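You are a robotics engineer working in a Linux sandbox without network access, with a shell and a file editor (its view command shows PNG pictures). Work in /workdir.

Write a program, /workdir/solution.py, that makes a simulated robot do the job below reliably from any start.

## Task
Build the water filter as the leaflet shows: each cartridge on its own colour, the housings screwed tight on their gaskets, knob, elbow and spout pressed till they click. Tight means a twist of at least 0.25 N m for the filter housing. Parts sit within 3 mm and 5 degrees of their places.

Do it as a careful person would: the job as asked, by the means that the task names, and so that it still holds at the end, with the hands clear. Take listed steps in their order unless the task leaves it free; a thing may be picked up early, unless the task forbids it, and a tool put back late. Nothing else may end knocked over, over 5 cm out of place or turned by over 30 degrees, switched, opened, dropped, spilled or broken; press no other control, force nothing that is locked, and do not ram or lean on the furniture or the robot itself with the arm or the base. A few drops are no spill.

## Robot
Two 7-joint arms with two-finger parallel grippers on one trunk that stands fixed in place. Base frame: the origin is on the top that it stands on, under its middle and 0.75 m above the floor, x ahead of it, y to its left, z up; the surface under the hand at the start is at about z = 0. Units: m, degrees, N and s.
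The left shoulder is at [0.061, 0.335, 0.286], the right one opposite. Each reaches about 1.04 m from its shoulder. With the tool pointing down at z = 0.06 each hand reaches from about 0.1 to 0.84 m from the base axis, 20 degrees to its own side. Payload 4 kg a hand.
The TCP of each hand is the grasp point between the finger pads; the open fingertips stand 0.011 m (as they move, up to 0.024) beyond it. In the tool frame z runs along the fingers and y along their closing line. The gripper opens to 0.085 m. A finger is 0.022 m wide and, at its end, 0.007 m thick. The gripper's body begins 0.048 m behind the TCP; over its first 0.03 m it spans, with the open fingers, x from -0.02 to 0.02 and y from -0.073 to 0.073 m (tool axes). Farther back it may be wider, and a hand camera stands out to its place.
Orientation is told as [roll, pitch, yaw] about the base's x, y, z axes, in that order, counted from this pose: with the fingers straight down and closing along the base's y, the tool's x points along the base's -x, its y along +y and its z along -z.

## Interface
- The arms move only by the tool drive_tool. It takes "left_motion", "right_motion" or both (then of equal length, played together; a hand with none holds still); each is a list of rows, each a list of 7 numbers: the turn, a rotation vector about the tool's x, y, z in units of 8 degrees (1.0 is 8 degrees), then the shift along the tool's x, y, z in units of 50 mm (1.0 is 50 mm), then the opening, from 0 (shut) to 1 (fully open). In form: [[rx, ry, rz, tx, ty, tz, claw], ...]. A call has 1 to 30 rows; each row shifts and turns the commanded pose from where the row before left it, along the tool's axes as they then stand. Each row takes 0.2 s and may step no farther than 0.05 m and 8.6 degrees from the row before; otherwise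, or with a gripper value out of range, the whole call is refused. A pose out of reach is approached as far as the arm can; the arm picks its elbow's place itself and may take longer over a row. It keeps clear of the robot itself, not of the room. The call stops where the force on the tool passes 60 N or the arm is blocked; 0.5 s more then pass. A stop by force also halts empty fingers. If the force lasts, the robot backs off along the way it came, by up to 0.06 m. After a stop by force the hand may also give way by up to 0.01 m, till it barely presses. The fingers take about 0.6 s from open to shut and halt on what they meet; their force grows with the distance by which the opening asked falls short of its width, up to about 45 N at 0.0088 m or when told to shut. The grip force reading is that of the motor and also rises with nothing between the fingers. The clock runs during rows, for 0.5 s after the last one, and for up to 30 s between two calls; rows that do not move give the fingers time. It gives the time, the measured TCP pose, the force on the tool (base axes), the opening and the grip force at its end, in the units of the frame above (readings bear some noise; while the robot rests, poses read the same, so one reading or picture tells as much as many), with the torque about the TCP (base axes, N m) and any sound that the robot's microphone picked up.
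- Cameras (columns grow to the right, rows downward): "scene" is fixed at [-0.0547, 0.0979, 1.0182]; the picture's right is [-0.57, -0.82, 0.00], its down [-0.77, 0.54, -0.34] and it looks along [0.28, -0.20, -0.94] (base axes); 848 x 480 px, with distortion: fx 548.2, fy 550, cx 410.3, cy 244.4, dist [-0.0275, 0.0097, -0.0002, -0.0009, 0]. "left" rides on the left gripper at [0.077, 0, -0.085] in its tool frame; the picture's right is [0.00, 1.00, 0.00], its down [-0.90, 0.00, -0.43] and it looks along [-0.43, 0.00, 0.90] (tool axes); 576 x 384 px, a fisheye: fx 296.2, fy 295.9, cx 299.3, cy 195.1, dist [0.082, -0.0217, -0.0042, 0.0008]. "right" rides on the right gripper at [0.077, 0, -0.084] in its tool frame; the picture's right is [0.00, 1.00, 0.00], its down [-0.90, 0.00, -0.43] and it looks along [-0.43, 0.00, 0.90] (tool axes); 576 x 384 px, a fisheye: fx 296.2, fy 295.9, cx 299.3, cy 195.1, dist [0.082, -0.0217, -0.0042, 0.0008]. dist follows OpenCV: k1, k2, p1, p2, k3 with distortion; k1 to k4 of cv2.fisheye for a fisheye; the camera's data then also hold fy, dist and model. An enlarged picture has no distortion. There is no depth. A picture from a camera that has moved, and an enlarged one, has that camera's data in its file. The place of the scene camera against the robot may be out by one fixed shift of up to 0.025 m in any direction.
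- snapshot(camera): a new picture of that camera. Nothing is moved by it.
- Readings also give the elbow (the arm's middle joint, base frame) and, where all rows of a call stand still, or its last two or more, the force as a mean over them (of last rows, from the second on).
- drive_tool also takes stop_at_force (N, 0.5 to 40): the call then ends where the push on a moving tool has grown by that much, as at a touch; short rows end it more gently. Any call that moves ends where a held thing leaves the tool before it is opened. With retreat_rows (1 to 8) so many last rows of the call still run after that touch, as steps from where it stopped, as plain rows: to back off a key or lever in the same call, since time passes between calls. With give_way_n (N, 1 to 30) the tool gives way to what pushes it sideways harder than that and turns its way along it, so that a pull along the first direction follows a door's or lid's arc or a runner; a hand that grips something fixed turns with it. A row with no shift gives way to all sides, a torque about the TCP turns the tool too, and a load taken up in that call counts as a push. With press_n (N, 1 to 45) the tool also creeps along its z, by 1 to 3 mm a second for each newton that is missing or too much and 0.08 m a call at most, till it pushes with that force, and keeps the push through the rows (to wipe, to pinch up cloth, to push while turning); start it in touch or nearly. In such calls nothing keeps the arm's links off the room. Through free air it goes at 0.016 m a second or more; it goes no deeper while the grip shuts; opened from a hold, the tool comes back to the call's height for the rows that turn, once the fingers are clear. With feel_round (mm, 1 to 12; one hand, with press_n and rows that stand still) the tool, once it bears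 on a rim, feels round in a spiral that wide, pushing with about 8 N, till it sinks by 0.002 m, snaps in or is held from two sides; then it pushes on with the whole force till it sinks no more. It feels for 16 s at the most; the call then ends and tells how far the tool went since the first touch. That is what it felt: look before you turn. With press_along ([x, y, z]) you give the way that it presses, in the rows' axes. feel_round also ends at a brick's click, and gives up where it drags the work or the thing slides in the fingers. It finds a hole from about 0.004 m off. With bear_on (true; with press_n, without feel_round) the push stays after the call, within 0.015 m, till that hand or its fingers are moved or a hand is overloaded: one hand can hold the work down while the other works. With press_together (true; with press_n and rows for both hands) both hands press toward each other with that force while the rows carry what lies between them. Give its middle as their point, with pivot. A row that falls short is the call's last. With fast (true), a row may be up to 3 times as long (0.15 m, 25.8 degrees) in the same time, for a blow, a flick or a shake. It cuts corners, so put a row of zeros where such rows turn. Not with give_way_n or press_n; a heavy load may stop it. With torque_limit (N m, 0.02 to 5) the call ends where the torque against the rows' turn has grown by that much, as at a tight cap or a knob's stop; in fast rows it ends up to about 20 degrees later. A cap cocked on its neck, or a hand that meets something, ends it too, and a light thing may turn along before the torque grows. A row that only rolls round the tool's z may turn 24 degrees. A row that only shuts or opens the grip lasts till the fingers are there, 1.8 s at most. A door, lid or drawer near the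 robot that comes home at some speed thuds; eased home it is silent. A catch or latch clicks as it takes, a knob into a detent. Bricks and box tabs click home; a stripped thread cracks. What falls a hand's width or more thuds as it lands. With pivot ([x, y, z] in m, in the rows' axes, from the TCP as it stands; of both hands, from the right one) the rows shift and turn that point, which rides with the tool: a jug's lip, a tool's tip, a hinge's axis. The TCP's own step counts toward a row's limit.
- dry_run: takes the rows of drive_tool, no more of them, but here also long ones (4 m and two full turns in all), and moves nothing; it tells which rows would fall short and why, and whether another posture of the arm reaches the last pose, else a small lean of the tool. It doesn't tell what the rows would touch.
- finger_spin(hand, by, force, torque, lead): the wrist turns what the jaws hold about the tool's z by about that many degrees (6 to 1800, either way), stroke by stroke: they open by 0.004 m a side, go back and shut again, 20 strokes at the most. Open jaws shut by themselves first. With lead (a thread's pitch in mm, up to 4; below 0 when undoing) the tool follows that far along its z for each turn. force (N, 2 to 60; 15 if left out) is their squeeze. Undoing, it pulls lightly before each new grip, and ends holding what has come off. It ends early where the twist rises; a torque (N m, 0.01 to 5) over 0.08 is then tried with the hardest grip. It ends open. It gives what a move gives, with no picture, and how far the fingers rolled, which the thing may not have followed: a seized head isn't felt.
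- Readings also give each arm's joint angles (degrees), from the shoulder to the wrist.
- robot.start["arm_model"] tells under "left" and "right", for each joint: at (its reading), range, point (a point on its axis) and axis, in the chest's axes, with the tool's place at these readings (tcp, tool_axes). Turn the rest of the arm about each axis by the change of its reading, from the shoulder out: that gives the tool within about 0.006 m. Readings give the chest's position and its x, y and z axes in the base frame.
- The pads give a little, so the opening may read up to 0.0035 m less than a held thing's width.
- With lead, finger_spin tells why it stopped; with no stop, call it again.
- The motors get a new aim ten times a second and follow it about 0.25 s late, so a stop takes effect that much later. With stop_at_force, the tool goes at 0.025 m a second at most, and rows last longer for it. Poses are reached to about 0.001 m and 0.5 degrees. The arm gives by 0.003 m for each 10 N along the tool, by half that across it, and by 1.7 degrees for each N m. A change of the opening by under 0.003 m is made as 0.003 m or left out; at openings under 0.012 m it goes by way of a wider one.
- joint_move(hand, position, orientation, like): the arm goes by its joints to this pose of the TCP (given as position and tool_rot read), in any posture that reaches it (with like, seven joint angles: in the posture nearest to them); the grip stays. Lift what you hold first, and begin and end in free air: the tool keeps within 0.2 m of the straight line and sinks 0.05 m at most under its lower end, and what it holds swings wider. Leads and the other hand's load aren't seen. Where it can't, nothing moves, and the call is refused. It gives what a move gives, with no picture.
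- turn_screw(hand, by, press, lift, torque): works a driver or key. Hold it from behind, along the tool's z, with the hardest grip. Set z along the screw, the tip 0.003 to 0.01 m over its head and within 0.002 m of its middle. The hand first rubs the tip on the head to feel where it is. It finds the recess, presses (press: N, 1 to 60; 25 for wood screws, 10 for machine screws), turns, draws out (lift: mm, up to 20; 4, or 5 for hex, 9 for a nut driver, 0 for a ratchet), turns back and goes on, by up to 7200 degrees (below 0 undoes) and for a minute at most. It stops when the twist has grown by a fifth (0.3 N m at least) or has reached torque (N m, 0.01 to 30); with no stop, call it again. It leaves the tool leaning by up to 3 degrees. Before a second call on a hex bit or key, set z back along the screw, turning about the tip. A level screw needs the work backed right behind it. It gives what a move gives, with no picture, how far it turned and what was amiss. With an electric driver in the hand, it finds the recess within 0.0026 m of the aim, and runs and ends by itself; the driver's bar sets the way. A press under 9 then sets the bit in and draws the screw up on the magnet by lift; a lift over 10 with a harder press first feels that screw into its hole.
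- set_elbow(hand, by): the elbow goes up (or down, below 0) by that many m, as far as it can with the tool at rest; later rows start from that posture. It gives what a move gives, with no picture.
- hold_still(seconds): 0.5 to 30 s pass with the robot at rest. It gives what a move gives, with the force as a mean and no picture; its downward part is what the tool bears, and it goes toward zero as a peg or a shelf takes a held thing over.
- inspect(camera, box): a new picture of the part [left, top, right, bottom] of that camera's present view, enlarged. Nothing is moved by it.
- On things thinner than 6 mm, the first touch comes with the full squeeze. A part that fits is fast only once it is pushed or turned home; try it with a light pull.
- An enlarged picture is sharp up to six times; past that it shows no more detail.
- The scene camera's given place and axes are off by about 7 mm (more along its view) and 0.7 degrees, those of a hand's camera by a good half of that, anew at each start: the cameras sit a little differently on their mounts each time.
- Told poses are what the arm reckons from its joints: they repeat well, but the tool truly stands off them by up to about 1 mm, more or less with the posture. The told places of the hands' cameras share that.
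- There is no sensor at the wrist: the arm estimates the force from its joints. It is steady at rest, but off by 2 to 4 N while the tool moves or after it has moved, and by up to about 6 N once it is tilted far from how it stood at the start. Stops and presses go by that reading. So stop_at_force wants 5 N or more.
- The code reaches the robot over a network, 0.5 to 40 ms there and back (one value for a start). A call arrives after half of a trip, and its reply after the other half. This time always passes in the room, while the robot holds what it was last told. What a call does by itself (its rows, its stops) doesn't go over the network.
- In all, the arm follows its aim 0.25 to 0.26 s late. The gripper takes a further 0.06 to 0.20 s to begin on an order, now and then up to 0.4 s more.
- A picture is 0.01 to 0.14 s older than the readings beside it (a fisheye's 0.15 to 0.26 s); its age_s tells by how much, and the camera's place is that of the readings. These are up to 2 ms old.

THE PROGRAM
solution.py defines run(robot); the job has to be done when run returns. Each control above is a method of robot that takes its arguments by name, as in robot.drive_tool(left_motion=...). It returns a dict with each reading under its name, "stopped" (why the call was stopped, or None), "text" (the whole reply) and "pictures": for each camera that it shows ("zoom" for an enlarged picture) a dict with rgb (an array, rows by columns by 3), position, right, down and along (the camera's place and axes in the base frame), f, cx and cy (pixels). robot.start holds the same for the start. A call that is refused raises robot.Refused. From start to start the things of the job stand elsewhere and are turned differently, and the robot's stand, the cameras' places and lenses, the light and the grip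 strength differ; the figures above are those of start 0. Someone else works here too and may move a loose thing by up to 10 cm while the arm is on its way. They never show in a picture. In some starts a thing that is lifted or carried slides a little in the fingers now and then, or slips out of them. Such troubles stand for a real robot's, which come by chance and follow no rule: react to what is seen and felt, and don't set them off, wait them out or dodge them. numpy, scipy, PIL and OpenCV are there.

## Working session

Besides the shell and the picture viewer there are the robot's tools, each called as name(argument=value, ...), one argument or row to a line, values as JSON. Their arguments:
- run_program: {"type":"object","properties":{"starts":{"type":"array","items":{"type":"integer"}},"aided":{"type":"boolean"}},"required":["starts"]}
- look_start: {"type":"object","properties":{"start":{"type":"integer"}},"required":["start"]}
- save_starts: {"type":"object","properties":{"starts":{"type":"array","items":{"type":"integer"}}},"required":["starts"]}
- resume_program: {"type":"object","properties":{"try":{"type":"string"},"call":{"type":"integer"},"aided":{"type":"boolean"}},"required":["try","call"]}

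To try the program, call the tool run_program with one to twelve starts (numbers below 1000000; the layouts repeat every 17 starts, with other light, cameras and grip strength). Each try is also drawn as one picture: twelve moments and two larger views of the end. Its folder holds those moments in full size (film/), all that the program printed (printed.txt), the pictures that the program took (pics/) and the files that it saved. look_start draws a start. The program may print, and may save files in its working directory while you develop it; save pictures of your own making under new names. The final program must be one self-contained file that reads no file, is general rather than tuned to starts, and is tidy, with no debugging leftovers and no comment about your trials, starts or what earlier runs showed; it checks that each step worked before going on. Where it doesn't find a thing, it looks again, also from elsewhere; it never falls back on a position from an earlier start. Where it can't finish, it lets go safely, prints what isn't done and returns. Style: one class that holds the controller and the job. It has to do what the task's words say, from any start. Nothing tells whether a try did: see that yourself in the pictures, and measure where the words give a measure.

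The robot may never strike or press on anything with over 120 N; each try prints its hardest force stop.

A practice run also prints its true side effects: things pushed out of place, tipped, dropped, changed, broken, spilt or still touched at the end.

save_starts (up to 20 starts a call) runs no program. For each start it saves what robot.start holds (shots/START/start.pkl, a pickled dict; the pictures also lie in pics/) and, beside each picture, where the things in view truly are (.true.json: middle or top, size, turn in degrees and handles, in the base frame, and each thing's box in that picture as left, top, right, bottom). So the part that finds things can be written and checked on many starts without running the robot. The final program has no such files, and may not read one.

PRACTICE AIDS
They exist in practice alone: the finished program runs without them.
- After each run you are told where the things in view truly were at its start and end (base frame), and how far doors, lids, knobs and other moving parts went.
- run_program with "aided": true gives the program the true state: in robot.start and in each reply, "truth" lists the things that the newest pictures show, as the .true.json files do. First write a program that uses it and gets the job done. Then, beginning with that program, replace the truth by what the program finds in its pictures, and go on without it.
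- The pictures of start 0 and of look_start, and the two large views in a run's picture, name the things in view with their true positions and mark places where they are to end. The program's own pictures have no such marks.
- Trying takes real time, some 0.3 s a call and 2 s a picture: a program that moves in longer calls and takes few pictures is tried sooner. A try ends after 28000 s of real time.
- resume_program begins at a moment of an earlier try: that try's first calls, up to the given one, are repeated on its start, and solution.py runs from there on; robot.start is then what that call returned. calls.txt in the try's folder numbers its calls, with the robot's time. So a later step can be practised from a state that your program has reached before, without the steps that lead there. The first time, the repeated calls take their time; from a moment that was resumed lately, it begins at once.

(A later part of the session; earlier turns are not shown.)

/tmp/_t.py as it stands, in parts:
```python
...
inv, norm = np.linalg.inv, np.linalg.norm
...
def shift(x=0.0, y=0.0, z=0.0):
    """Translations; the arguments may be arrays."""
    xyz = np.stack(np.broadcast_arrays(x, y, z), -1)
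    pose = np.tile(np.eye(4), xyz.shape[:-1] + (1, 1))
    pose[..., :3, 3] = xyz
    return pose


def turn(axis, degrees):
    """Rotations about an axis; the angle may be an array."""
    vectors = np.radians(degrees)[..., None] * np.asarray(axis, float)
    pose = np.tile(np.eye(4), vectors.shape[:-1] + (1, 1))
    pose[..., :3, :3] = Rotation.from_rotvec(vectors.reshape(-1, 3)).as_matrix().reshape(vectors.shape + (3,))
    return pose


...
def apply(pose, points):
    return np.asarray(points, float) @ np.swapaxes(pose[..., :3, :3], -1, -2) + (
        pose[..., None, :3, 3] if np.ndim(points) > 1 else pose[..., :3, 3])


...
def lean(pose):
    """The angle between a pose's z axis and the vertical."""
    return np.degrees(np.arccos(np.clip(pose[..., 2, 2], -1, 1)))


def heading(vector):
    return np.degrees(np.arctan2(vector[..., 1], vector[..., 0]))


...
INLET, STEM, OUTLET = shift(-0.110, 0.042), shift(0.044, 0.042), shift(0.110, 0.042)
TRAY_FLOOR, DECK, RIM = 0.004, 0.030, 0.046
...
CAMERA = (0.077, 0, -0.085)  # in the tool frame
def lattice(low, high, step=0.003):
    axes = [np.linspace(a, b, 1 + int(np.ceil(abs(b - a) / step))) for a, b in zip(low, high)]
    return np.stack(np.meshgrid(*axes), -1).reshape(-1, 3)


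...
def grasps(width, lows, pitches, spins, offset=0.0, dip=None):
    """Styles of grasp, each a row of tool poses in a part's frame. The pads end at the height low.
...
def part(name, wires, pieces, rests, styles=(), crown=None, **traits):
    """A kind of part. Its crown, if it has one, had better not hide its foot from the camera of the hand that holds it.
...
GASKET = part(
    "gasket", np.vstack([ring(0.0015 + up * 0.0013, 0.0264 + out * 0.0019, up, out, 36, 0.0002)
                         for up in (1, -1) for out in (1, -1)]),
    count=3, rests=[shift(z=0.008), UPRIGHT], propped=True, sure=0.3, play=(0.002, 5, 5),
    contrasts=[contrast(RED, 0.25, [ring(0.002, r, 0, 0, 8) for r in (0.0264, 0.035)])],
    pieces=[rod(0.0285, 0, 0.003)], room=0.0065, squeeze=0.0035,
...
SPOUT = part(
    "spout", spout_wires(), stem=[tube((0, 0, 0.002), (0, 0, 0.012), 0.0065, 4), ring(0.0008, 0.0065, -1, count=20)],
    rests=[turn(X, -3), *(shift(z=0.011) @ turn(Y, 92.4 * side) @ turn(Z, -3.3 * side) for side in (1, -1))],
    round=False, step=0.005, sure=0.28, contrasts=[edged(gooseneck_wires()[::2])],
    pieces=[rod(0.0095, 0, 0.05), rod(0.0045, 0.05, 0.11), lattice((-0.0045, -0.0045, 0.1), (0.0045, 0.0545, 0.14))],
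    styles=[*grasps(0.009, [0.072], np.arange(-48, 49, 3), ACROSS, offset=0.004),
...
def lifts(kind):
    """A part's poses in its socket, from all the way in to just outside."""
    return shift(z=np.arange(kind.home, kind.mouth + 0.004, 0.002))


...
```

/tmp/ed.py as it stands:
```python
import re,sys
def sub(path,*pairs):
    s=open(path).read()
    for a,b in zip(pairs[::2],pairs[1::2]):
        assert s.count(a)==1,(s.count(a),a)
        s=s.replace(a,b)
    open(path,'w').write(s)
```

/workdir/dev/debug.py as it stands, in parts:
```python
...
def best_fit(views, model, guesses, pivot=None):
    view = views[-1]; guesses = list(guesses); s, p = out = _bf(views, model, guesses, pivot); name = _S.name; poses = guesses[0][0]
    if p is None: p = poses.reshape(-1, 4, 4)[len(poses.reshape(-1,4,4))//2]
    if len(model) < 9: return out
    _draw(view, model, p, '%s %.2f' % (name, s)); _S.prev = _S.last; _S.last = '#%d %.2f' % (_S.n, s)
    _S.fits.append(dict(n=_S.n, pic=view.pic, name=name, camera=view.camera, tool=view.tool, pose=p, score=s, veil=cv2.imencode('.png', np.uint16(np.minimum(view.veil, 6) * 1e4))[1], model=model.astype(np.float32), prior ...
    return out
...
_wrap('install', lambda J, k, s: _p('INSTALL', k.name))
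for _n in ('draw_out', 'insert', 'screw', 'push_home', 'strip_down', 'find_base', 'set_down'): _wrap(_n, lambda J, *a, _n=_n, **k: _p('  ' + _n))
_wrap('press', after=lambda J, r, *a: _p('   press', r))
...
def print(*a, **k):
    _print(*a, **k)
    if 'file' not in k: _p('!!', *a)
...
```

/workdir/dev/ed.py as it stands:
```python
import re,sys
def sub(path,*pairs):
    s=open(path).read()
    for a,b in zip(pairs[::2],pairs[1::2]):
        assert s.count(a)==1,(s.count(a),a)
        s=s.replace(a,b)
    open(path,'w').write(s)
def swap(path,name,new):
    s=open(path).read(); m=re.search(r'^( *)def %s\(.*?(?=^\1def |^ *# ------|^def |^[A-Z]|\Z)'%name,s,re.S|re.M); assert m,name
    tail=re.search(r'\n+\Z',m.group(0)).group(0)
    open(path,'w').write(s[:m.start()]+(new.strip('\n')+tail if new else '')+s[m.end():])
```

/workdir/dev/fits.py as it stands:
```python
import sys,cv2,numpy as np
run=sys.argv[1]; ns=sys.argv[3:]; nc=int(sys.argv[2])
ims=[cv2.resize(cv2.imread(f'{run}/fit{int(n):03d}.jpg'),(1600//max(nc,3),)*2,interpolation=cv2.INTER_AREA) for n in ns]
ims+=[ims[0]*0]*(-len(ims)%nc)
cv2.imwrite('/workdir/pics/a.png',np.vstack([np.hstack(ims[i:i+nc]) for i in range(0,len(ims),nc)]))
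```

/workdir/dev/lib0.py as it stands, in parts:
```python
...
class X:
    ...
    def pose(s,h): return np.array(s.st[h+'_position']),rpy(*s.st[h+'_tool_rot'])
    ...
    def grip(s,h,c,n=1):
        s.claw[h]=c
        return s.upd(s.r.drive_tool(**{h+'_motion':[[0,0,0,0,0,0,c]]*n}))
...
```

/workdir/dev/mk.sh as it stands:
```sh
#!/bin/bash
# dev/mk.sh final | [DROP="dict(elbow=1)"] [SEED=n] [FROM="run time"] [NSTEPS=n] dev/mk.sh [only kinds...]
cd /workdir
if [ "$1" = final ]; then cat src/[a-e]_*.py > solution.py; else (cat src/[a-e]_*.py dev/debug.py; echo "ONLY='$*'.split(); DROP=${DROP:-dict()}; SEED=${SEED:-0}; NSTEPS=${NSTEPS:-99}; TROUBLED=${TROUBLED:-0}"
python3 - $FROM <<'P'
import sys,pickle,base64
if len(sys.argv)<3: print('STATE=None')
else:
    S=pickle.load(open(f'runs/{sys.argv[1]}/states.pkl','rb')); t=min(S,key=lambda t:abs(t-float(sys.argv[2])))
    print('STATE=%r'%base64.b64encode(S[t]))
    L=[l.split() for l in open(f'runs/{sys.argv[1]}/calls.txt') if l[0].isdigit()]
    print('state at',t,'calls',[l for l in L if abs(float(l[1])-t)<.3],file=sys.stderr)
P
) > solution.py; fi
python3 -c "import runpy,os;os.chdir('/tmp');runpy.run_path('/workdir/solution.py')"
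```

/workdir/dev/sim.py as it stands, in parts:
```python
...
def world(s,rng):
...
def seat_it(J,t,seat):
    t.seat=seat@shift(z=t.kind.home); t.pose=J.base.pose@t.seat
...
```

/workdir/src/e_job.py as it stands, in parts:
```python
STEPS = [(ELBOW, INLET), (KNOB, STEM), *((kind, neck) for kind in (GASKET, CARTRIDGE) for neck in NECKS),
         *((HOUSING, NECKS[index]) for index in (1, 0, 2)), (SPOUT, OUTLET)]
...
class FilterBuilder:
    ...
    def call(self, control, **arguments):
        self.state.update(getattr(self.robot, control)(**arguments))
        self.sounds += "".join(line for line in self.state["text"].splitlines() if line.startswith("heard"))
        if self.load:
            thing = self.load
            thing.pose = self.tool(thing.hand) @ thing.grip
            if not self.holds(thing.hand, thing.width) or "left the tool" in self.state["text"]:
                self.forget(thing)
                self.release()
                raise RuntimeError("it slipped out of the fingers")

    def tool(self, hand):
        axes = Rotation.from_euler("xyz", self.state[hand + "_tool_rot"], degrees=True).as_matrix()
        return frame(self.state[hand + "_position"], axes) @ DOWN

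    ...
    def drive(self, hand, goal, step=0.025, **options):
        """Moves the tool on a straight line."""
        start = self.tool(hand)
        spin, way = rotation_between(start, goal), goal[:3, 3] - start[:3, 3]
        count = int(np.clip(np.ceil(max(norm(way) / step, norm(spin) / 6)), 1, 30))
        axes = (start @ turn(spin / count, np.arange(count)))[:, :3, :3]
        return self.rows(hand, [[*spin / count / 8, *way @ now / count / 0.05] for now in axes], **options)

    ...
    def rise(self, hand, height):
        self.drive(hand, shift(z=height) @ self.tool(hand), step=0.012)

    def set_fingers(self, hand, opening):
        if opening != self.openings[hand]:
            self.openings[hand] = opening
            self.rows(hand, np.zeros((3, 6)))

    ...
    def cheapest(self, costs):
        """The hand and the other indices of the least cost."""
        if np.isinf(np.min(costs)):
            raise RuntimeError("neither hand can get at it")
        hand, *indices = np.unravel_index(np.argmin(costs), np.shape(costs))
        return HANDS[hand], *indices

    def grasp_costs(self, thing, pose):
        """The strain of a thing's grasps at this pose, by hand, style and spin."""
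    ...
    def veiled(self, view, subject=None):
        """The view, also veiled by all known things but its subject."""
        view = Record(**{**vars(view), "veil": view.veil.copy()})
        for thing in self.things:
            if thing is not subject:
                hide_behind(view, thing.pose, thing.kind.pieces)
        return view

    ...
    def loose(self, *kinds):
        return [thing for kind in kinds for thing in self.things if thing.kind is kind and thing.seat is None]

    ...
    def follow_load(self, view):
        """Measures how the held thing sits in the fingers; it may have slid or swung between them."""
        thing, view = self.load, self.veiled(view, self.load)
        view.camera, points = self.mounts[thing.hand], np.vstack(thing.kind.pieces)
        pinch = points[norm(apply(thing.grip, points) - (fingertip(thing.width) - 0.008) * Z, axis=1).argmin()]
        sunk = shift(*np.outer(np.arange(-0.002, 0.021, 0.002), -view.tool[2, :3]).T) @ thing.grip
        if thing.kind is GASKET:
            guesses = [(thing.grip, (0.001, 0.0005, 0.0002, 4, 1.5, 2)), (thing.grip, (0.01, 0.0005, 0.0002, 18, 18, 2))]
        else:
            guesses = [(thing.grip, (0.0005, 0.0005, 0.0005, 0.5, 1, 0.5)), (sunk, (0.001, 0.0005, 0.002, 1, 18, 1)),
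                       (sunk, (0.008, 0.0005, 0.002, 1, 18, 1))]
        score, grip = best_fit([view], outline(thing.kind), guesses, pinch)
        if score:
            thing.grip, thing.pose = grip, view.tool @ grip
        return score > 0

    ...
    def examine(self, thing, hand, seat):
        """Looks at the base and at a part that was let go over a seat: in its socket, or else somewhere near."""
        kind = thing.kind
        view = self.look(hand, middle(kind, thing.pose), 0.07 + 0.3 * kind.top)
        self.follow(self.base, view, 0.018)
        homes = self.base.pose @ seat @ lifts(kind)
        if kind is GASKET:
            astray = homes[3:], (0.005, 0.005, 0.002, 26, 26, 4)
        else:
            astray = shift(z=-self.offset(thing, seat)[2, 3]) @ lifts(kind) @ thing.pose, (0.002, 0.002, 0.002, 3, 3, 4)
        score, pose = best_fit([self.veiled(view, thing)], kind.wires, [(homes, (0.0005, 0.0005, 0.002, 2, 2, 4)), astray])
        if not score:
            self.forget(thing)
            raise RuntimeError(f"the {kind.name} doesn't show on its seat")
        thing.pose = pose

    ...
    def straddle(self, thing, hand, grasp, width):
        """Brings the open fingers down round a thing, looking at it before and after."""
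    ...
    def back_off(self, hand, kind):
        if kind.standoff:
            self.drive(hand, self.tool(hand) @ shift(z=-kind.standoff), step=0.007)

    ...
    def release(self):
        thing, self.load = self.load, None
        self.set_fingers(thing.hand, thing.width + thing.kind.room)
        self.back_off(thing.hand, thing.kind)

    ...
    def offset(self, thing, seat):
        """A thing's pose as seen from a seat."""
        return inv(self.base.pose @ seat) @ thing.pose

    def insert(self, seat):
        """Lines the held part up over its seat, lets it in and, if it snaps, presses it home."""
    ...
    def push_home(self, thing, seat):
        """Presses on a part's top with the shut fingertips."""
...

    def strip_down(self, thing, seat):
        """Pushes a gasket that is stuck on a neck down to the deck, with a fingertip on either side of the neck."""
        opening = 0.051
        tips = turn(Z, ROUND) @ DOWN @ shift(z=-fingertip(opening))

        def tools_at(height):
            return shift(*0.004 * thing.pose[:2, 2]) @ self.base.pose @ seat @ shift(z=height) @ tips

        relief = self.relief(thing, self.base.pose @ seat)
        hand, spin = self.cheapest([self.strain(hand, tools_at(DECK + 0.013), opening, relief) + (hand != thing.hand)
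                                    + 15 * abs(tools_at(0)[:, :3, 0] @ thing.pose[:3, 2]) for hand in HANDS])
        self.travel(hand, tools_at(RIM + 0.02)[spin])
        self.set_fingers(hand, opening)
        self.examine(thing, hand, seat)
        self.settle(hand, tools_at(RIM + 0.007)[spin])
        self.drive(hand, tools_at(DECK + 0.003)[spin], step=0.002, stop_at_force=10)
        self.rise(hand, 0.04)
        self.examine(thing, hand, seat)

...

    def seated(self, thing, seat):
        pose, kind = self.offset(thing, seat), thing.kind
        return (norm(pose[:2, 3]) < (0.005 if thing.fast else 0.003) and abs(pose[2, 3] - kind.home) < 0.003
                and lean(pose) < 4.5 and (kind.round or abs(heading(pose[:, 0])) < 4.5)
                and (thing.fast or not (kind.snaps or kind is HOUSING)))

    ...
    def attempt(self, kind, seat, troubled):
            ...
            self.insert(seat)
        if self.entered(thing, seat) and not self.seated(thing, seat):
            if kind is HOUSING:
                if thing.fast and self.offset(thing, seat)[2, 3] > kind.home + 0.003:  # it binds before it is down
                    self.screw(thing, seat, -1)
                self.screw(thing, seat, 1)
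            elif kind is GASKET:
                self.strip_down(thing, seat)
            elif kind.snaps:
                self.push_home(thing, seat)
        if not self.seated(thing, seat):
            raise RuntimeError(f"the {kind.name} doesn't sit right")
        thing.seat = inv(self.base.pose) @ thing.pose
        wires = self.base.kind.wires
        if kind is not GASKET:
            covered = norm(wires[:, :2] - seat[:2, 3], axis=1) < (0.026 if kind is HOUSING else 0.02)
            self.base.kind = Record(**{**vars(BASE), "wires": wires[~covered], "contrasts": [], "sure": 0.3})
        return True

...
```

View /workdir/pics/a.png

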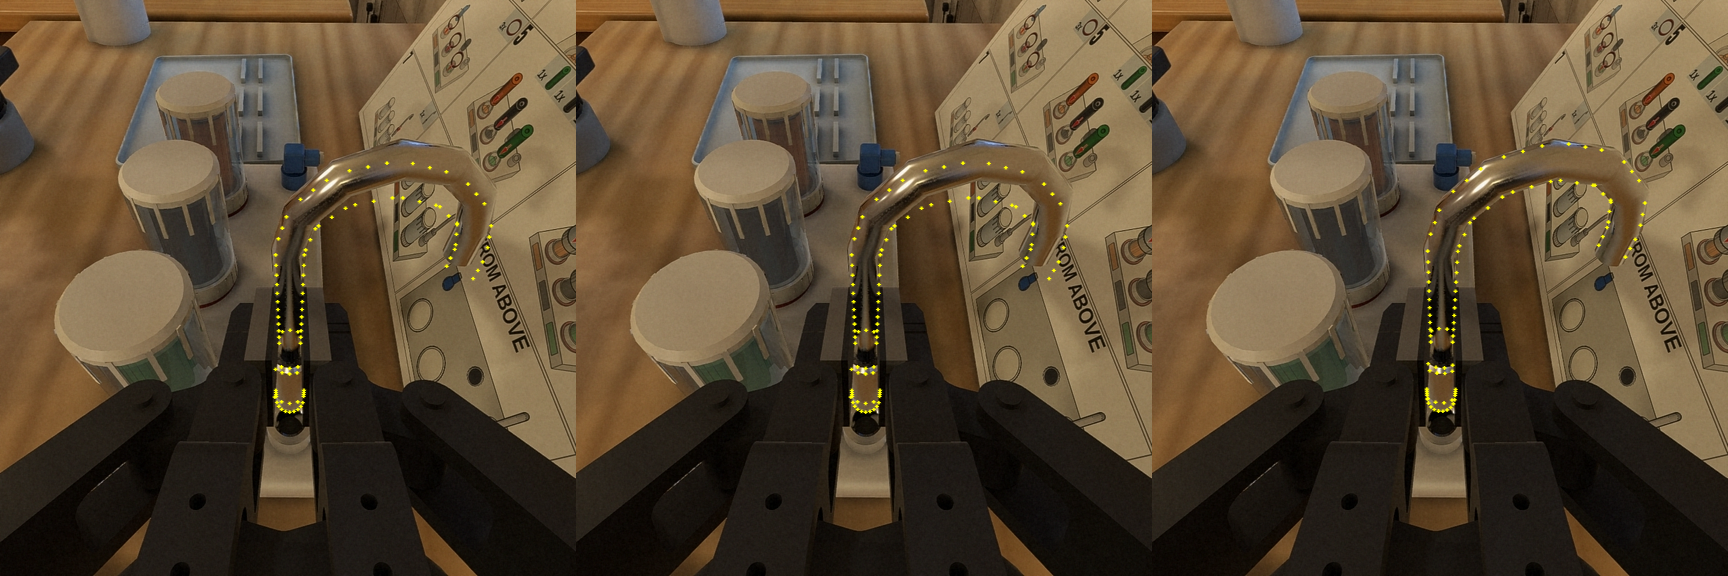

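```bash
cd /workdir; python3 - <<'E'
import sys; sys.path.insert(0,'/workdir/dev')
from ed import *
sub('src/e_job.py','''        if thing.kind is GASKET:
            guesses = [(thing.grip, (0.001''','''        if thing.kind is SPOUT and abs(thing.grip[1, 1]) > 0.5:  # with its gooseneck aside, it may also have rolled
            sunk = sunk[:, None] @ turn(Z, np.arange(-12, 13, 3))
        if thing.kind is GASKET:
            guesses = [(thing.grip, (0.001''')
sub('src/e_job.py','(sunk, (0.008, 0.0005, 0.002, 1, 18, 1))]','(sunk, (0.008, 0.0005, 0.004, 1, 18, 1))]')
E
cat > /tmp/a.py <<'E'
st=[s for s in grasps(0.009,[0.056,0.07],np.array([-66,-60,-54,-48,-42,-36,36,42,48,54,60,66,72]),np.arange(0,360,15),dip=0.0055) if s.poses[0,1,2]>-0.01]
K=part('spout',SPOUT.wires,SPOUT.pieces,SPOUT.rests,st,crown=lattice((0, 0.01, 0.095), (0, 0.055, 0.14)),round=False)
print(len(st),len(K.grasps))
for s in (8,1,2,6):
    J=world(s,np.random.default_rng(s))
    for kind,seat in STEPS[:-1]: seat_it(J,J.loose(kind)[0],seat)
    t=J.loose(SPOUT)[0]; t.kind=K; goal=J.base.pose@OUTLET@shift(z=DECK)
    a,b=J.grasp_costs(t,t.pose)[1,:,0],J.grasp_costs(t,goal)[1,:,0]
    print(s,t.pose[:3,3],heading(t.pose[:,0]))
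    seen=set()
    for i in np.argsort(a+b)[:60]:
        g=K.grasps[i,0]; eye=apply(g,CAMERA); key=round(heading(-g[:3,2])),g[2,0]>0
        if key in seen: continue
        seen.add(key)
        print('   take %.1f put %.1f az %d tilt %d z %.3f db %.1f eye %d'%(a[i],b[i],key[0],180-lean(g),g[2,3],K.drawbacks[i],np.degrees(np.arccos(eye[2]/norm(eye)))))
E
cat dev/sim.py /tmp/a.py > /tmp/b.py; dev/r.sh /tmp/b.py
```

```text
338 338
8 [ 0.3066 -0.5585  0.001 ] -179.0
   take 4.9 put 5.2 az 180 tilt 48 z 0.095 db 0.5 eye 8
   take 1.5 put 30.5 az -180 tilt 36 z 0.096 db 0.5 eye 47
   take 3.9 put 32.7 az -165 tilt 41 z 0.096 db 0.5 eye 5
   take inf put 5.9 az 0 tilt 65 z 0.090 db 0.5 eye 19
   take inf put inf az -150 tilt 65 z 0.090 db 0.5 eye 19
   take inf put inf az -135 tilt 65 z 0.090 db 0.5 eye 19
   take 6.1 put inf az -120 tilt 65 z 0.090 db 0.5 eye 19
   take 8.2 put inf az -105 tilt 65 z 0.090 db 0.5 eye 19
   take inf put inf az -90 tilt 65 z 0.090 db 0.5 eye 19
   take inf put inf az -75 tilt 59 z 0.092 db 0.5 eye 15
   take inf put inf az -60 tilt 59 z 0.092 db 0.5 eye 15
   take inf put inf az -45 tilt 59 z 0.092 db 0.5 eye 15
   take inf put inf az -30 tilt 59 z 0.092 db 0.5 eye 15
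   take inf put 5.8 az -15 tilt 59 z 0.092 db 0.5 eye 15
   take inf put 3.1 az -15 tilt 59 z 0.078 db 0.5 eye 68
   take inf put 3.0 az 0 tilt 59 z 0.078 db 0.5 eye 68
   take inf put inf az -165 tilt 54 z 0.079 db 0.5 eye 63
   take inf put inf az -150 tilt 54 z 0.079 db 0.5 eye 63
   take inf put inf az -135 tilt 54 z 0.079 db 0.5 eye 63
   take 3.5 put inf az -120 tilt 54 z 0.079 db 0.5 eye 63
   take 2.8 put inf az -105 tilt 54 z 0.079 db 0.5 eye 63
   take 4.7 put inf az -90 tilt 59 z 0.078 db 0.5 eye 68
   take inf put inf az -75 tilt 59 z 0.078 db 0.5 eye 68
   take inf put inf az -60 tilt 59 z 0.078 db 0.5 eye 68
   take inf put inf az -45 tilt 59 z 0.078 db 0.5 eye 68
   take inf put 33.6 az -30 tilt 59 z 0.078 db 0.5 eye 68
1 [ 0.305  -0.5635  0.001 ] -180.0
   take 1.3 put 5.5 az -180 tilt 36 z 0.096 db 0.5 eye 47
   take 3.5 put 8.7 az 180 tilt 36 z 0.096 db 0.5 eye 1
   take 1.3 put 30.5 az -165 tilt 36 z 0.096 db 0.5 eye 47
   take 1.8 put 31.3 az -105 tilt 36 z 0.096 db 0.5 eye 47
   take 3.3 put 33.0 az -165 tilt 36 z 0.096 db 0.5 eye 1
   take 4.0 put 33.4 az -105 tilt 41 z 0.096 db 0.5 eye 5
   take inf put inf az 0 tilt 65 z 0.090 db 0.5 eye 19
   take inf put inf az -150 tilt 65 z 0.090 db 0.5 eye 19
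   take 5.8 put inf az -135 tilt 65 z 0.090 db 0.5 eye 19
   take 5.8 put inf az -120 tilt 65 z 0.090 db 0.5 eye 19
   take inf put inf az -90 tilt 65 z 0.090 db 0.5 eye 19
   take inf put inf az -75 tilt 59 z 0.092 db 0.5 eye 15
   take inf put inf az -60 tilt 59 z 0.092 db 0.5 eye 15
   take inf put inf az -45 tilt 59 z 0.092 db 0.5 eye 15
   take inf put inf az -30 tilt 59 z 0.092 db 0.5 eye 15
   take inf put inf az -15 tilt 59 z 0.092 db 0.5 eye 15
   take inf put inf az -15 tilt 59 z 0.078 db 0.5 eye 68
   take inf put inf az 0 tilt 59 z 0.078 db 0.5 eye 68
   take 3.5 put inf az -150 tilt 54 z 0.079 db 0.5 eye 63
   take 2.5 put inf az -135 tilt 54 z 0.079 db 0.5 eye 63
   take 2.3 put inf az -120 tilt 54 z 0.079 db 0.5 eye 63
   take 4.4 put inf az -90 tilt 59 z 0.078 db 0.5 eye 68
   take inf put inf az -75 tilt 59 z 0.078 db 0.5 eye 68
   take inf put inf az -60 tilt 59 z 0.078 db 0.5 eye 68
   take inf put inf az -45 tilt 59 z 0.078 db 0.5 eye 68
2 [ 0.305  -0.5635  0.001 ] -180.0
   take 1.5 put 5.5 az -180 tilt 36 z 0.096 db 0.5 eye 47
   take 4.9 put 5.3 az 180 tilt 48 z 0.095 db 0.5 eye 8
   take 2.5 put 30.5 az -165 tilt 36 z 0.096 db 0.5 eye 47
   take 3.3 put 32.3 az -165 tilt 36 z 0.096 db 0.5 eye 1
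   take inf put 6.1 az 0 tilt 65 z 0.090 db 0.5 eye 19
   take inf put inf az -150 tilt 65 z 0.090 db 0.5 eye 19
   take inf put inf az -135 tilt 65 z 0.090 db 0.5 eye 19
   take 6.0 put inf az -120 tilt 65 z 0.090 db 0.5 eye 19
   take 8.2 put inf az -105 tilt 65 z 0.090 db 0.5 eye 19
   take inf put inf az -90 tilt 65 z 0.090 db 0.5 eye 19
   take inf put inf az -75 tilt 59 z 0.092 db 0.5 eye 15
   take inf put inf az -60 tilt 59 z 0.092 db 0.5 eye 15
   take inf put inf az -45 tilt 59 z 0.092 db 0.5 eye 15
   take inf put inf az -30 tilt 59 z 0.092 db 0.5 eye 15
   take inf put 6.9 az -15 tilt 59 z 0.092 db 0.5 eye 15
   take inf put 4.0 az -15 tilt 59 z 0.078 db 0.5 eye 68
   take inf put 3.0 az 0 tilt 59 z 0.078 db 0.5 eye 68
   take inf put inf az -150 tilt 54 z 0.079 db 0.5 eye 63
   take inf put inf az -135 tilt 54 z 0.079 db 0.5 eye 63
   take 31.5 put inf az -120 tilt 54 z 0.079 db 0.5 eye 63
   take 2.7 put inf az -105 tilt 54 z 0.079 db 0.5 eye 63
   take 4.6 put inf az -90 tilt 59 z 0.078 db 0.5 eye 68
   take inf put inf az -75 tilt 59 z 0.078 db 0.5 eye 68
   take inf put inf az -60 tilt 59 z 0.078 db 0.5 eye 68
   take inf put inf az -45 tilt 59 z 0.078 db 0.5 eye 68
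   take inf put inf az -30 tilt 59 z 0.078 db 0.5 eye 68
6 [ 0.305  -0.5635  0.001 ] 180.0
   take 3.1 put 6.1 az -180 tilt 48 z 0.095 db 0.5 eye 55
   take 4.7 put 8.1 az 180 tilt 48 z 0.095 db 0.5 eye 8
   take inf put 5.8 az 0 tilt 65 z 0.090 db 0.5 eye 19
   take inf put inf az -165 tilt 65 z 0.090 db 0.5 eye 19
   take inf put inf az -150 tilt 65 z 0.090 db 0.5 eye 19
   take 34.8 put inf az -135 tilt 65 z 0.090 db 0.5 eye 19
   take 5.8 put inf az -120 tilt 65 z 0.090 db 0.5 eye 19
   take 8.4 put inf az -105 tilt 65 z 0.090 db 0.5 eye 19
   take inf put inf az -90 tilt 65 z 0.090 db 0.5 eye 19
   take inf put inf az -75 tilt 59 z 0.092 db 0.5 eye 15
   take inf put inf az -60 tilt 59 z 0.092 db 0.5 eye 15
   take inf put inf az -45 tilt 59 z 0.092 db 0.5 eye 15
   take inf put inf az -30 tilt 59 z 0.092 db 0.5 eye 15
   take inf put 5.4 az -15 tilt 59 z 0.092 db 0.5 eye 15
   take inf put 3.0 az -15 tilt 59 z 0.078 db 0.5 eye 68
   take inf put 3.0 az 0 tilt 59 z 0.078 db 0.5 eye 68
   take inf put inf az -165 tilt 54 z 0.079 db 0.5 eye 63
   take inf put inf az -150 tilt 54 z 0.079 db 0.5 eye 63
   take 6.5 put inf az -135 tilt 54 z 0.079 db 0.5 eye 63
   take 2.5 put inf az -120 tilt 54 z 0.079 db 0.5 eye 63
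   take 2.7 put inf az -105 tilt 54 z 0.079 db 0.5 eye 63
   take 4.6 put inf az -90 tilt 59 z 0.078 db 0.5 eye 68
   take inf put inf az -75 tilt 59 z 0.078 db 0.5 eye 68
   take inf put inf az -60 tilt 59 z 0.078 db 0.5 eye 68
   take inf put inf az -45 tilt 59 z 0.078 db 0.5 eye 68
   take inf put 32.8 az -30 tilt 59 z 0.078 db 0.5 eye 68
```

```bash
cd /workdir; FROM="028_start59 1382.5" dev/mk.sh
```

```text
state at 1382.5 calls [['669', '1382.5', 's', 'hold_still'], ['670', '1382.5', 's', 'inspect']]
```

resume_program(
  try="028_start59",
  call=670,
)

```text
start 59: the program ran to its end; ended at 1445 s after 40 calls; force stops 0; side effects: none; picture: runs/029_start59/film.png
truly, at the start (base frame, m): water filter base middle [0.309, -0.192, 0.028], turned -93.0 degrees; housing gasket middle [0.294, 0.02, 0.014], turned 3.0 degrees; sediment cartridge middle [0.19, 0.099, 0.047], turned 3.0 degrees; housing gasket middle [0.29, 0.104, 0.014], turned 3.0 degrees; carbon cartridge middle [0.185, 0.183, 0.047], turned 3.0 degrees; housing gasket middle [0.285, 0.188, 0.014], turned 3.0 degrees; mineral cartridge middle [0.194, 0.015, 0.047], turned 3.0 degrees; filter housing middle [0.203, -0.414, 0.054], turned -179.0 degrees; filter housing middle [0.014, -0.427, 0.028], turned -25.0 degrees; filter housing middle [0.089, -0.644, 0.028], turned 95.0 degrees; swivel spout middle [0.307, -0.581, 0.073], turned -179.0 degrees; inlet elbow middle [0.306, -0.483, 0.023], turned -179.0 degrees; tap knob middle [0.305, -0.409, 0.015], turned -179.0 degrees; water filter leaflet middle [0.519, -0.128, 0.133], turned -91.0 degrees; filter housing tray middle [0.256, -0.5, 0.011], turned -179.0 degrees; filter cartridge tray middle [0.248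, 0.102, 0.006], turned 3.0 degrees
truly, at the end (base frame, m): water filter base middle [0.302, -0.192, 0.028], turned -91.0 degrees; housing gasket middle [0.276, -0.104, 0.031], turned -25.0 degrees; sediment cartridge middle [0.275, -0.103, 0.073], turned 3.0 degrees; housing gasket middle [0.274, -0.192, 0.031], turned -31.0 degrees; carbon cartridge middle [0.274, -0.192, 0.073], turned 22.0 degrees; housing gasket middle [0.273, -0.28, 0.032], turned 179.0 degrees; mineral cartridge middle [0.273, -0.28, 0.073], turned 17.0 degrees; filter housing middle [0.274, -0.191, 0.083], turned -65.0 degrees; filter housing middle [0.273, -0.279, 0.083], turned 33.0 degrees; filter housing middle [0.275, -0.103, 0.083], turned 117.0 degrees; swivel spout middle [0.365, -0.308, 0.1], turned -105.0 degrees; inlet elbow middle [0.354, -0.082, 0.049], turned -91.0 degrees; tap knob middle [0.344, -0.236, 0.053], turned -145.0 degrees
```

```bash
cd /workdir; cut -c1-170 runs/029_start59/log.txt; python3 dev/fits.py runs/029_start59 3 1 2 3 4 6 9
```

```text
1382.5 resumed 1382.5
1382.5 INSTALL spout
1382.5   plan spout right cost 4.7 tilt 36 w 0.009 [ 0.3067 -0.5802  0.0719] lean 2 
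1383.9       . d r 2 [272.2, -281.0, 200.0] F [2.4, -0.1, -0.5] T 0.11 w 0.0696 q [-14, 61] 
1390.6       . j r 0 [267.9, -561.3, 199.8] F [1.7, 1.1, -0.9] T 0.06 w 0.0696 q [4, -56] 
1391.3       . d r 1 [267.9, -560.7, 185.2] F [1.5, 0.3, -0.3] T 0.1 w 0.0696 q [4, -52] 
1392.8       . d r 3 [268.0, -560.9, 185.5] F [1.4, 0.3, -0.1] T 0.09 w 0.0228 q [4, -52] 
1393.8    follow spout #1 0.55 True d (3.6 1.5 -0.1|0.1 0.0 1.5)
1395.2       . d r 1 [271.0, -561.5, 185.3] F [1.5, -0.6, -1.3] T 0.04 w 0.0228 q [4, -52] 
1395.2       . settled (0.0 -0.7 -0.2|0.1 0.0 -0.1)
1398.1       . d r 12 [270.8, -559.9, 127.6] F [1.7, 0.5, -0.2] T 0.16 w 0.0228 q [0, -35] 8 
1400.2       . d r 8 [292.2, -557.7, 98.7] F [0.2, -0.9, -0.8] T 0.21 w 0.0228 q [-4, -24] 8 
1401.2    follow spout #2 0.38 True d (6.0 0.7 0.3|0.0 0.1 13.3)
1403.0       . d r 3 [293.2, -562.7, 99.2] F [1.1, 1.4, -1.4] T -0.04 w 0.0228 q [-1, -32] 
1403.0       . settled (0.5 -0.1 0.3|0.0 0.1 0.1)
1404.3       . d r 3 [293.3, -562.8, 99.4] F [1.2, 1.7, -0.7] T 0.02 w 0.0088 q [-1, -31] 
1404.3   draw_out
1405.0       . d r 1 [292.1, -558.0, 99.5] F [1.3, 1.5, -1.6] T 0.06 w 0.0088 q [-3, -24] 8 
1407.5       . d r 10 [291.8, -558.7, 144.0] F [-0.2, 0.5, -2.8] T -0.1 w 0.0088 q [0, -37] 20 
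1408.6    follow holder #3 0.56 True d (-1.0 -0.2 0.1|0.0 0.0 -0.0)
1408.6   insert
1410.3       . d r 3 [291.4, -558.3, 200.2] F [1.1, 1.0, -2.1] T 0.03 w 0.0088 q [2, -51] 
1413.1       . j r 0 [342.5, -317.9, 199.7] F [1.5, -2.0, -3.9] T 0.16 w 0.0088 q [-2, -39] 
1413.8       . d r 1 [342.0, -320.5, 175.6] F [2.0, -0.6, -1.2] T 0.33 w 0.0088 q [-2, -36] 
1414.9    load #4 0.38 True d (0.5 -0.3 -0.3|0.2 0.4 -0.1)
1414.9    follow base #5 0.68 True d (0.3 0.3 0.1|0.0 -0.0 0.1)
1417.3       . d r 1 [343.5, -319.1, 175.7] F [1.8, -1.2, -1.8] T 0.34 w 0.0088 q [-2, -35] 
1417.3       . settled (0.3 -0.5 -0.1|0.2 -0.2 -0.2)
1418.8       . d r 5 [342.6, -318.5, 151.3] F [2.7, -0.9, -1.3] T 0.45 w 0.0088 q [-2, -32] 8 
1419.9    load #6 0.40 True d (0.1 0.2 -0.2|-0.1 0.1 0.1)
1419.9    follow base #7 0.79 True d (0.3 -0.2 -0.1|0.0 -0.0 -0.1)
1422.5       . d r 1 [343.2, -319.5, 152.1] F [1.7, -1.0, -1.2] T 0.35 w 0.0088 q [-2, -32] 
1422.5       . settled (-0.1 -0.0 -0.6|0.1 -0.1 0.2)
1428.9       . d r 28 [343.1, -318.8, 126.6] F [1.6, -0.3, 0.4] T 0.32 w 0.0088 q [-2, -29] 7 row 28 (right hand): touch
1429.8       . d r 2 [343.1, -318.9, 126.4] F [1.2, -0.5, 5.1] T 0.33 w 0.0088 q [-2, -28] 
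1430.8       . d r 2 [343.0, -318.8, 126.3] F [0.7, -0.2, 8.1] T 0.36 w 0.0088 q [-2, -28] 
1431.8       . d r 2 [343.0, -318.8, 126.1] F [0.8, -0.8, 13.1] T 0.37 w 0.0088 q [-2, -28] 
1432.7       . d r 2 [342.9, -317.7, 125.2] F [1.3, 0.7, 13.5] T 0.43 w 0.0088 q [-3, -28]  heard: snap
1433.4       . d r 1 [342.9, -317.7, 125.2] F [2.6, 2.3, 5.0] T 0.46 w 0.0088 q [-3, -28] 
1433.4    press clicked
1435.2       . d r 3 [342.8, -317.6, 125.2] F [1.6, -1.0, -1.0] T 0.46 w 0.0236 q [-2, -28] 
1436.9       . d r 6 [342.7, -340.1, 151.8] F [1.7, 0.5, -1.8] T 0.14 w 0.0236 q [0, -31] 
1438.0       . d r 3 [342.7, -340.2, 181.2] F [2.1, 1.9, -2.4] T 0.26 w 0.0236 q [0, -34] 
1439.0    follow base #8 0.73 True d (0.0 -0.2 0.0|0.0 -0.0 -0.1)
1439.0    examine #9 0.29 (-0.1 -0.1 30.5|-0.4 0.2 1.3) lean 0.4 True
1441.4       . d r 3 [343.1, -339.8, 240.4] F [2.2, -0.7, -2.6] T 0.27 w 0.0236 q [1, -41] 
1445.0       . j r 0 [-0.7, -629.9, 379.9] F [2.7, 0.4, -0.5] T 0.01 w 0.0236 q [15, 2] 
1445.0 END cpu 7
```

View /workdir/pics/a.png

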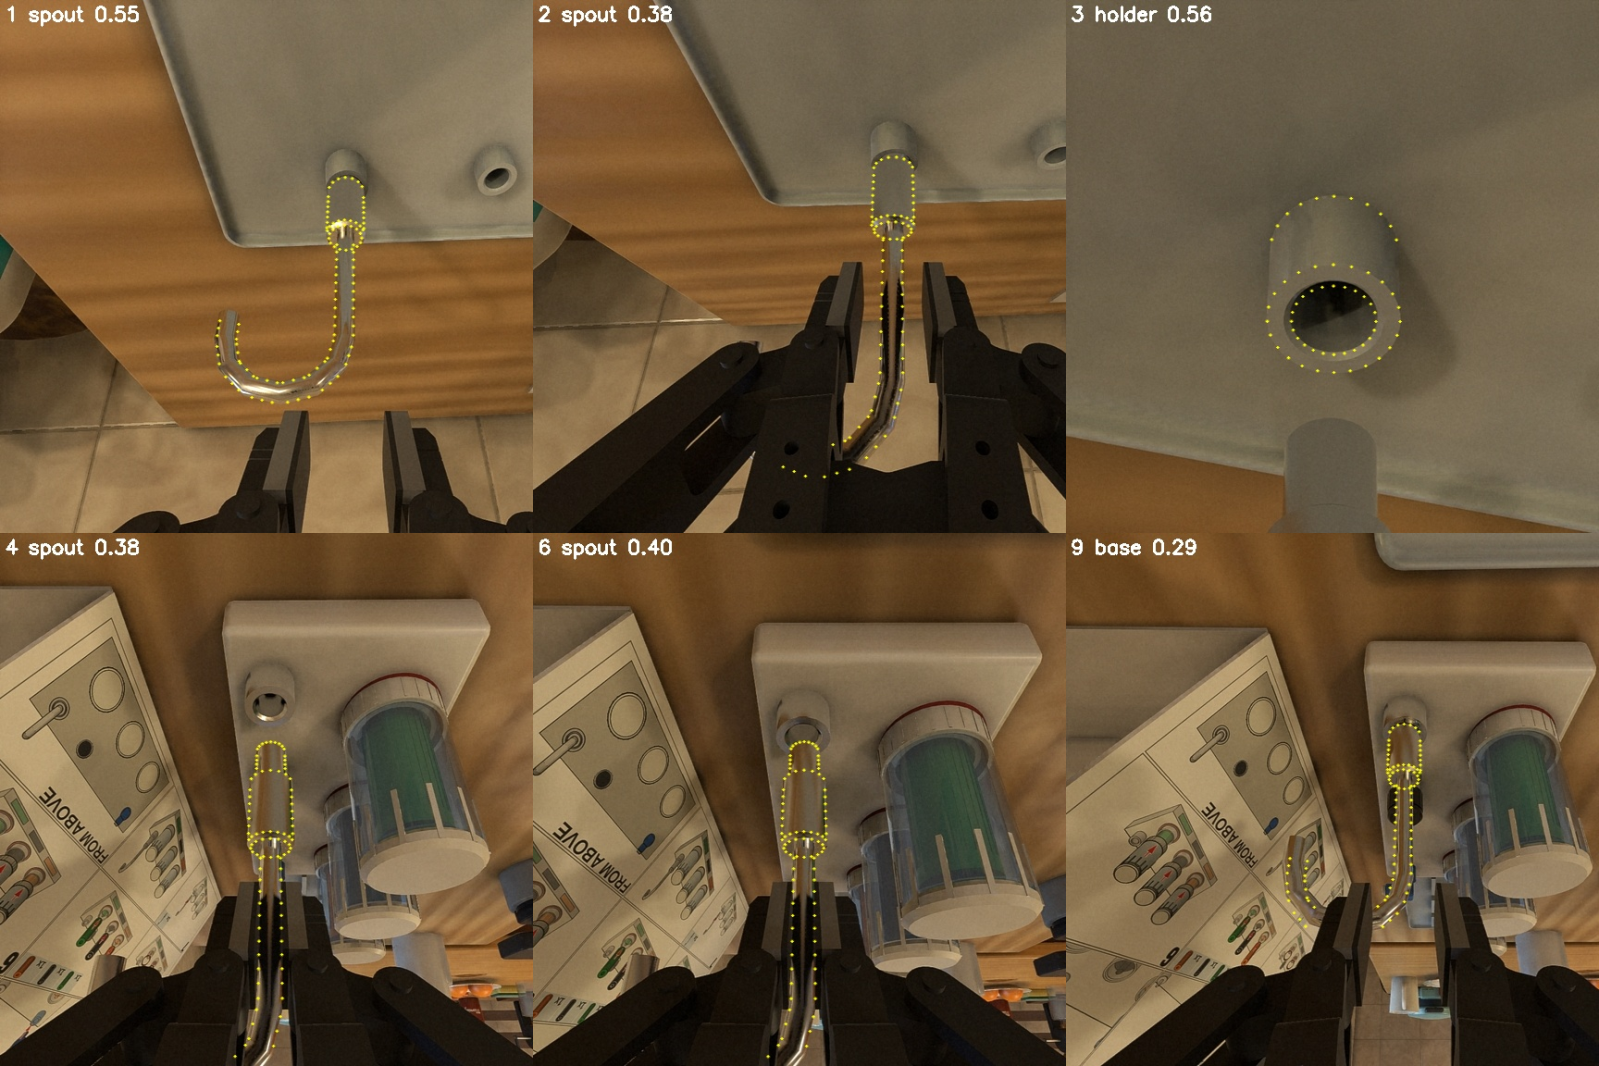

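```bash
cd /workdir; cat > /tmp/e9.py <<'E'
import sys; sys.path.insert(0,'/workdir/dev')
from ed import *
sub('src/e_job.py','''        self.release()
        self.rise(hand, 0.03)
        self.examine(thing, hand, seat)
''','''        self.release()
        self.rise(hand, 0.03 + kind.standoff)
        self.examine(thing, hand, seat)
''')
sub('src/e_job.py','''            astray = shift(z=-self.offset(thing, seat)[2, 3]) @ lifts(kind) @ thing.pose, (0.002, 0.002, 0.002, 3, 3, 4)
        score, pose = best_fit([self.veiled(view, thing)], kind.wires, [(homes, (0.0005, 0.0005, 0.002, 2, 2, 4)), astray])
''','''            poses = shift(z=-self.offset(thing, seat)[2, 3]) @ lifts(kind) @ thing.pose
            astray = poses[:, None] @ turn(Z, np.arange(-30, 31, 3) * (not kind.round)), (0.002, 0.002, 0.002, 3, 3, 4)
        guesses = (homes, (0.0005, 0.0005, 0.002, 2, 2, 4)), astray
        score, pose = best_fit([self.veiled(view, thing)], kind.wires, guesses)
''')
sub('src/e_job.py','''    def strip_down(self''','''    def swivel(self, thing, seat):
        """Takes hold of a part that has clicked in, and turns it to point the right way."""
        kind = thing.kind
        hand, style, spin = self.cheapest(self.grasp_costs(thing, thing.pose))
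        self.straddle(thing, hand, kind.grasps[style, spin], kind.widths[style])
        self.set_fingers(hand, kind.squeeze)
        grip, righted = inv(self.tool(hand)) @ thing.pose, thing.pose @ turn(Z, -self.askew(thing, seat))
        self.drive(hand, righted @ inv(grip), step=0.002, torque_limit=0.4)
        thing.pose = self.tool(hand) @ grip
        self.set_fingers(hand, kind.widths[style] + kind.room)
        self.back_off(hand, kind)
        self.rise(hand, 0.03 + kind.standoff)
        self.examine(thing, hand, seat)

    def strip_down(self''')
sub('src/e_job.py','''    def seated(self, thing, seat):
''','''    def askew(self, thing, seat):
        return 0 if thing.kind.round else heading(self.offset(thing, seat)[:, 0])

    def seated(self, thing, seat):
''')
sub('src/e_job.py','(kind.round or abs(heading(pose[:, 0])) < 4.5)','abs(self.askew(thing, seat)) < 4')
sub('src/e_job.py','''            elif kind.snaps:
                self.push_home(thing, seat)
''','''            elif abs(self.askew(thing, seat)) >= 4:
                self.swivel(thing, seat)
            elif kind.snaps:
                self.push_home(thing, seat)
''')
sub('src/e_job.py','Takes hold of a part that has clicked in, and','Takes hold of a part in its socket, and')
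sub('dev/debug.py',"'push_home', 'strip_down'","'push_home', 'swivel', 'strip_down'")
E
python3 /tmp/e9.py; FROM="028_start59 1382.5" dev/mk.sh
```

```text
state at 1382.5 calls [['669', '1382.5', 's', 'hold_still'], ['670', '1382.5', 's', 'inspect']]
```

resume_program(
  try="028_start59",
  call=670,
)

```text
start 59: the program ran to its end; ended at 1446 s after 42 calls; force stops 0; side effects: none; picture: runs/030_start59/film.png
truly, at the start (base frame, m): water filter base middle [0.309, -0.192, 0.028], turned -93.0 degrees; housing gasket middle [0.294, 0.02, 0.014], turned 3.0 degrees; sediment cartridge middle [0.19, 0.099, 0.047], turned 3.0 degrees; housing gasket middle [0.29, 0.104, 0.014], turned 3.0 degrees; carbon cartridge middle [0.185, 0.183, 0.047], turned 3.0 degrees; housing gasket middle [0.285, 0.188, 0.014], turned 3.0 degrees; mineral cartridge middle [0.194, 0.015, 0.047], turned 3.0 degrees; filter housing middle [0.203, -0.414, 0.054], turned -179.0 degrees; filter housing middle [0.014, -0.427, 0.028], turned -25.0 degrees; filter housing middle [0.089, -0.644, 0.028], turned 95.0 degrees; swivel spout middle [0.307, -0.581, 0.073], turned -179.0 degrees; inlet elbow middle [0.306, -0.483, 0.023], turned -179.0 degrees; tap knob middle [0.305, -0.409, 0.015], turned -179.0 degrees; water filter leaflet middle [0.519, -0.128, 0.133], turned -91.0 degrees; filter housing tray middle [0.256, -0.5, 0.011], turned -179.0 degrees; filter cartridge tray middle [0.248, 0.102, 0.006], turned 3.0 degrees
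truly, at the end (base frame, m): water filter base middle [0.302, -0.192, 0.028], turned -91.0 degrees; housing gasket middle [0.276, -0.104, 0.031], turned -25.0 degrees; sediment cartridge middle [0.275, -0.103, 0.073], turned 3.0 degrees; housing gasket middle [0.274, -0.193, 0.031], turned -31.0 degrees; carbon cartridge middle [0.274, -0.192, 0.073], turned 22.0 degrees; housing gasket middle [0.273, -0.28, 0.032], turned 179.0 degrees; mineral cartridge middle [0.273, -0.28, 0.073], turned 17.0 degrees; filter housing middle [0.274, -0.192, 0.083], turned -65.0 degrees; filter housing middle [0.273, -0.28, 0.083], turned 32.0 degrees; filter housing middle [0.275, -0.104, 0.083], turned 117.0 degrees; swivel spout middle [0.366, -0.304, 0.1], turned -93.0 degrees; inlet elbow middle [0.354, -0.083, 0.049], turned -91.0 degrees; tap knob middle [0.344, -0.236, 0.053], turned -145.0 degrees
truly, parts that move: spray bottle trigger turns from 0 (shut) to 20 (open) degrees: -0 at the start, -0 to -0 on the way, -0 at the end
```

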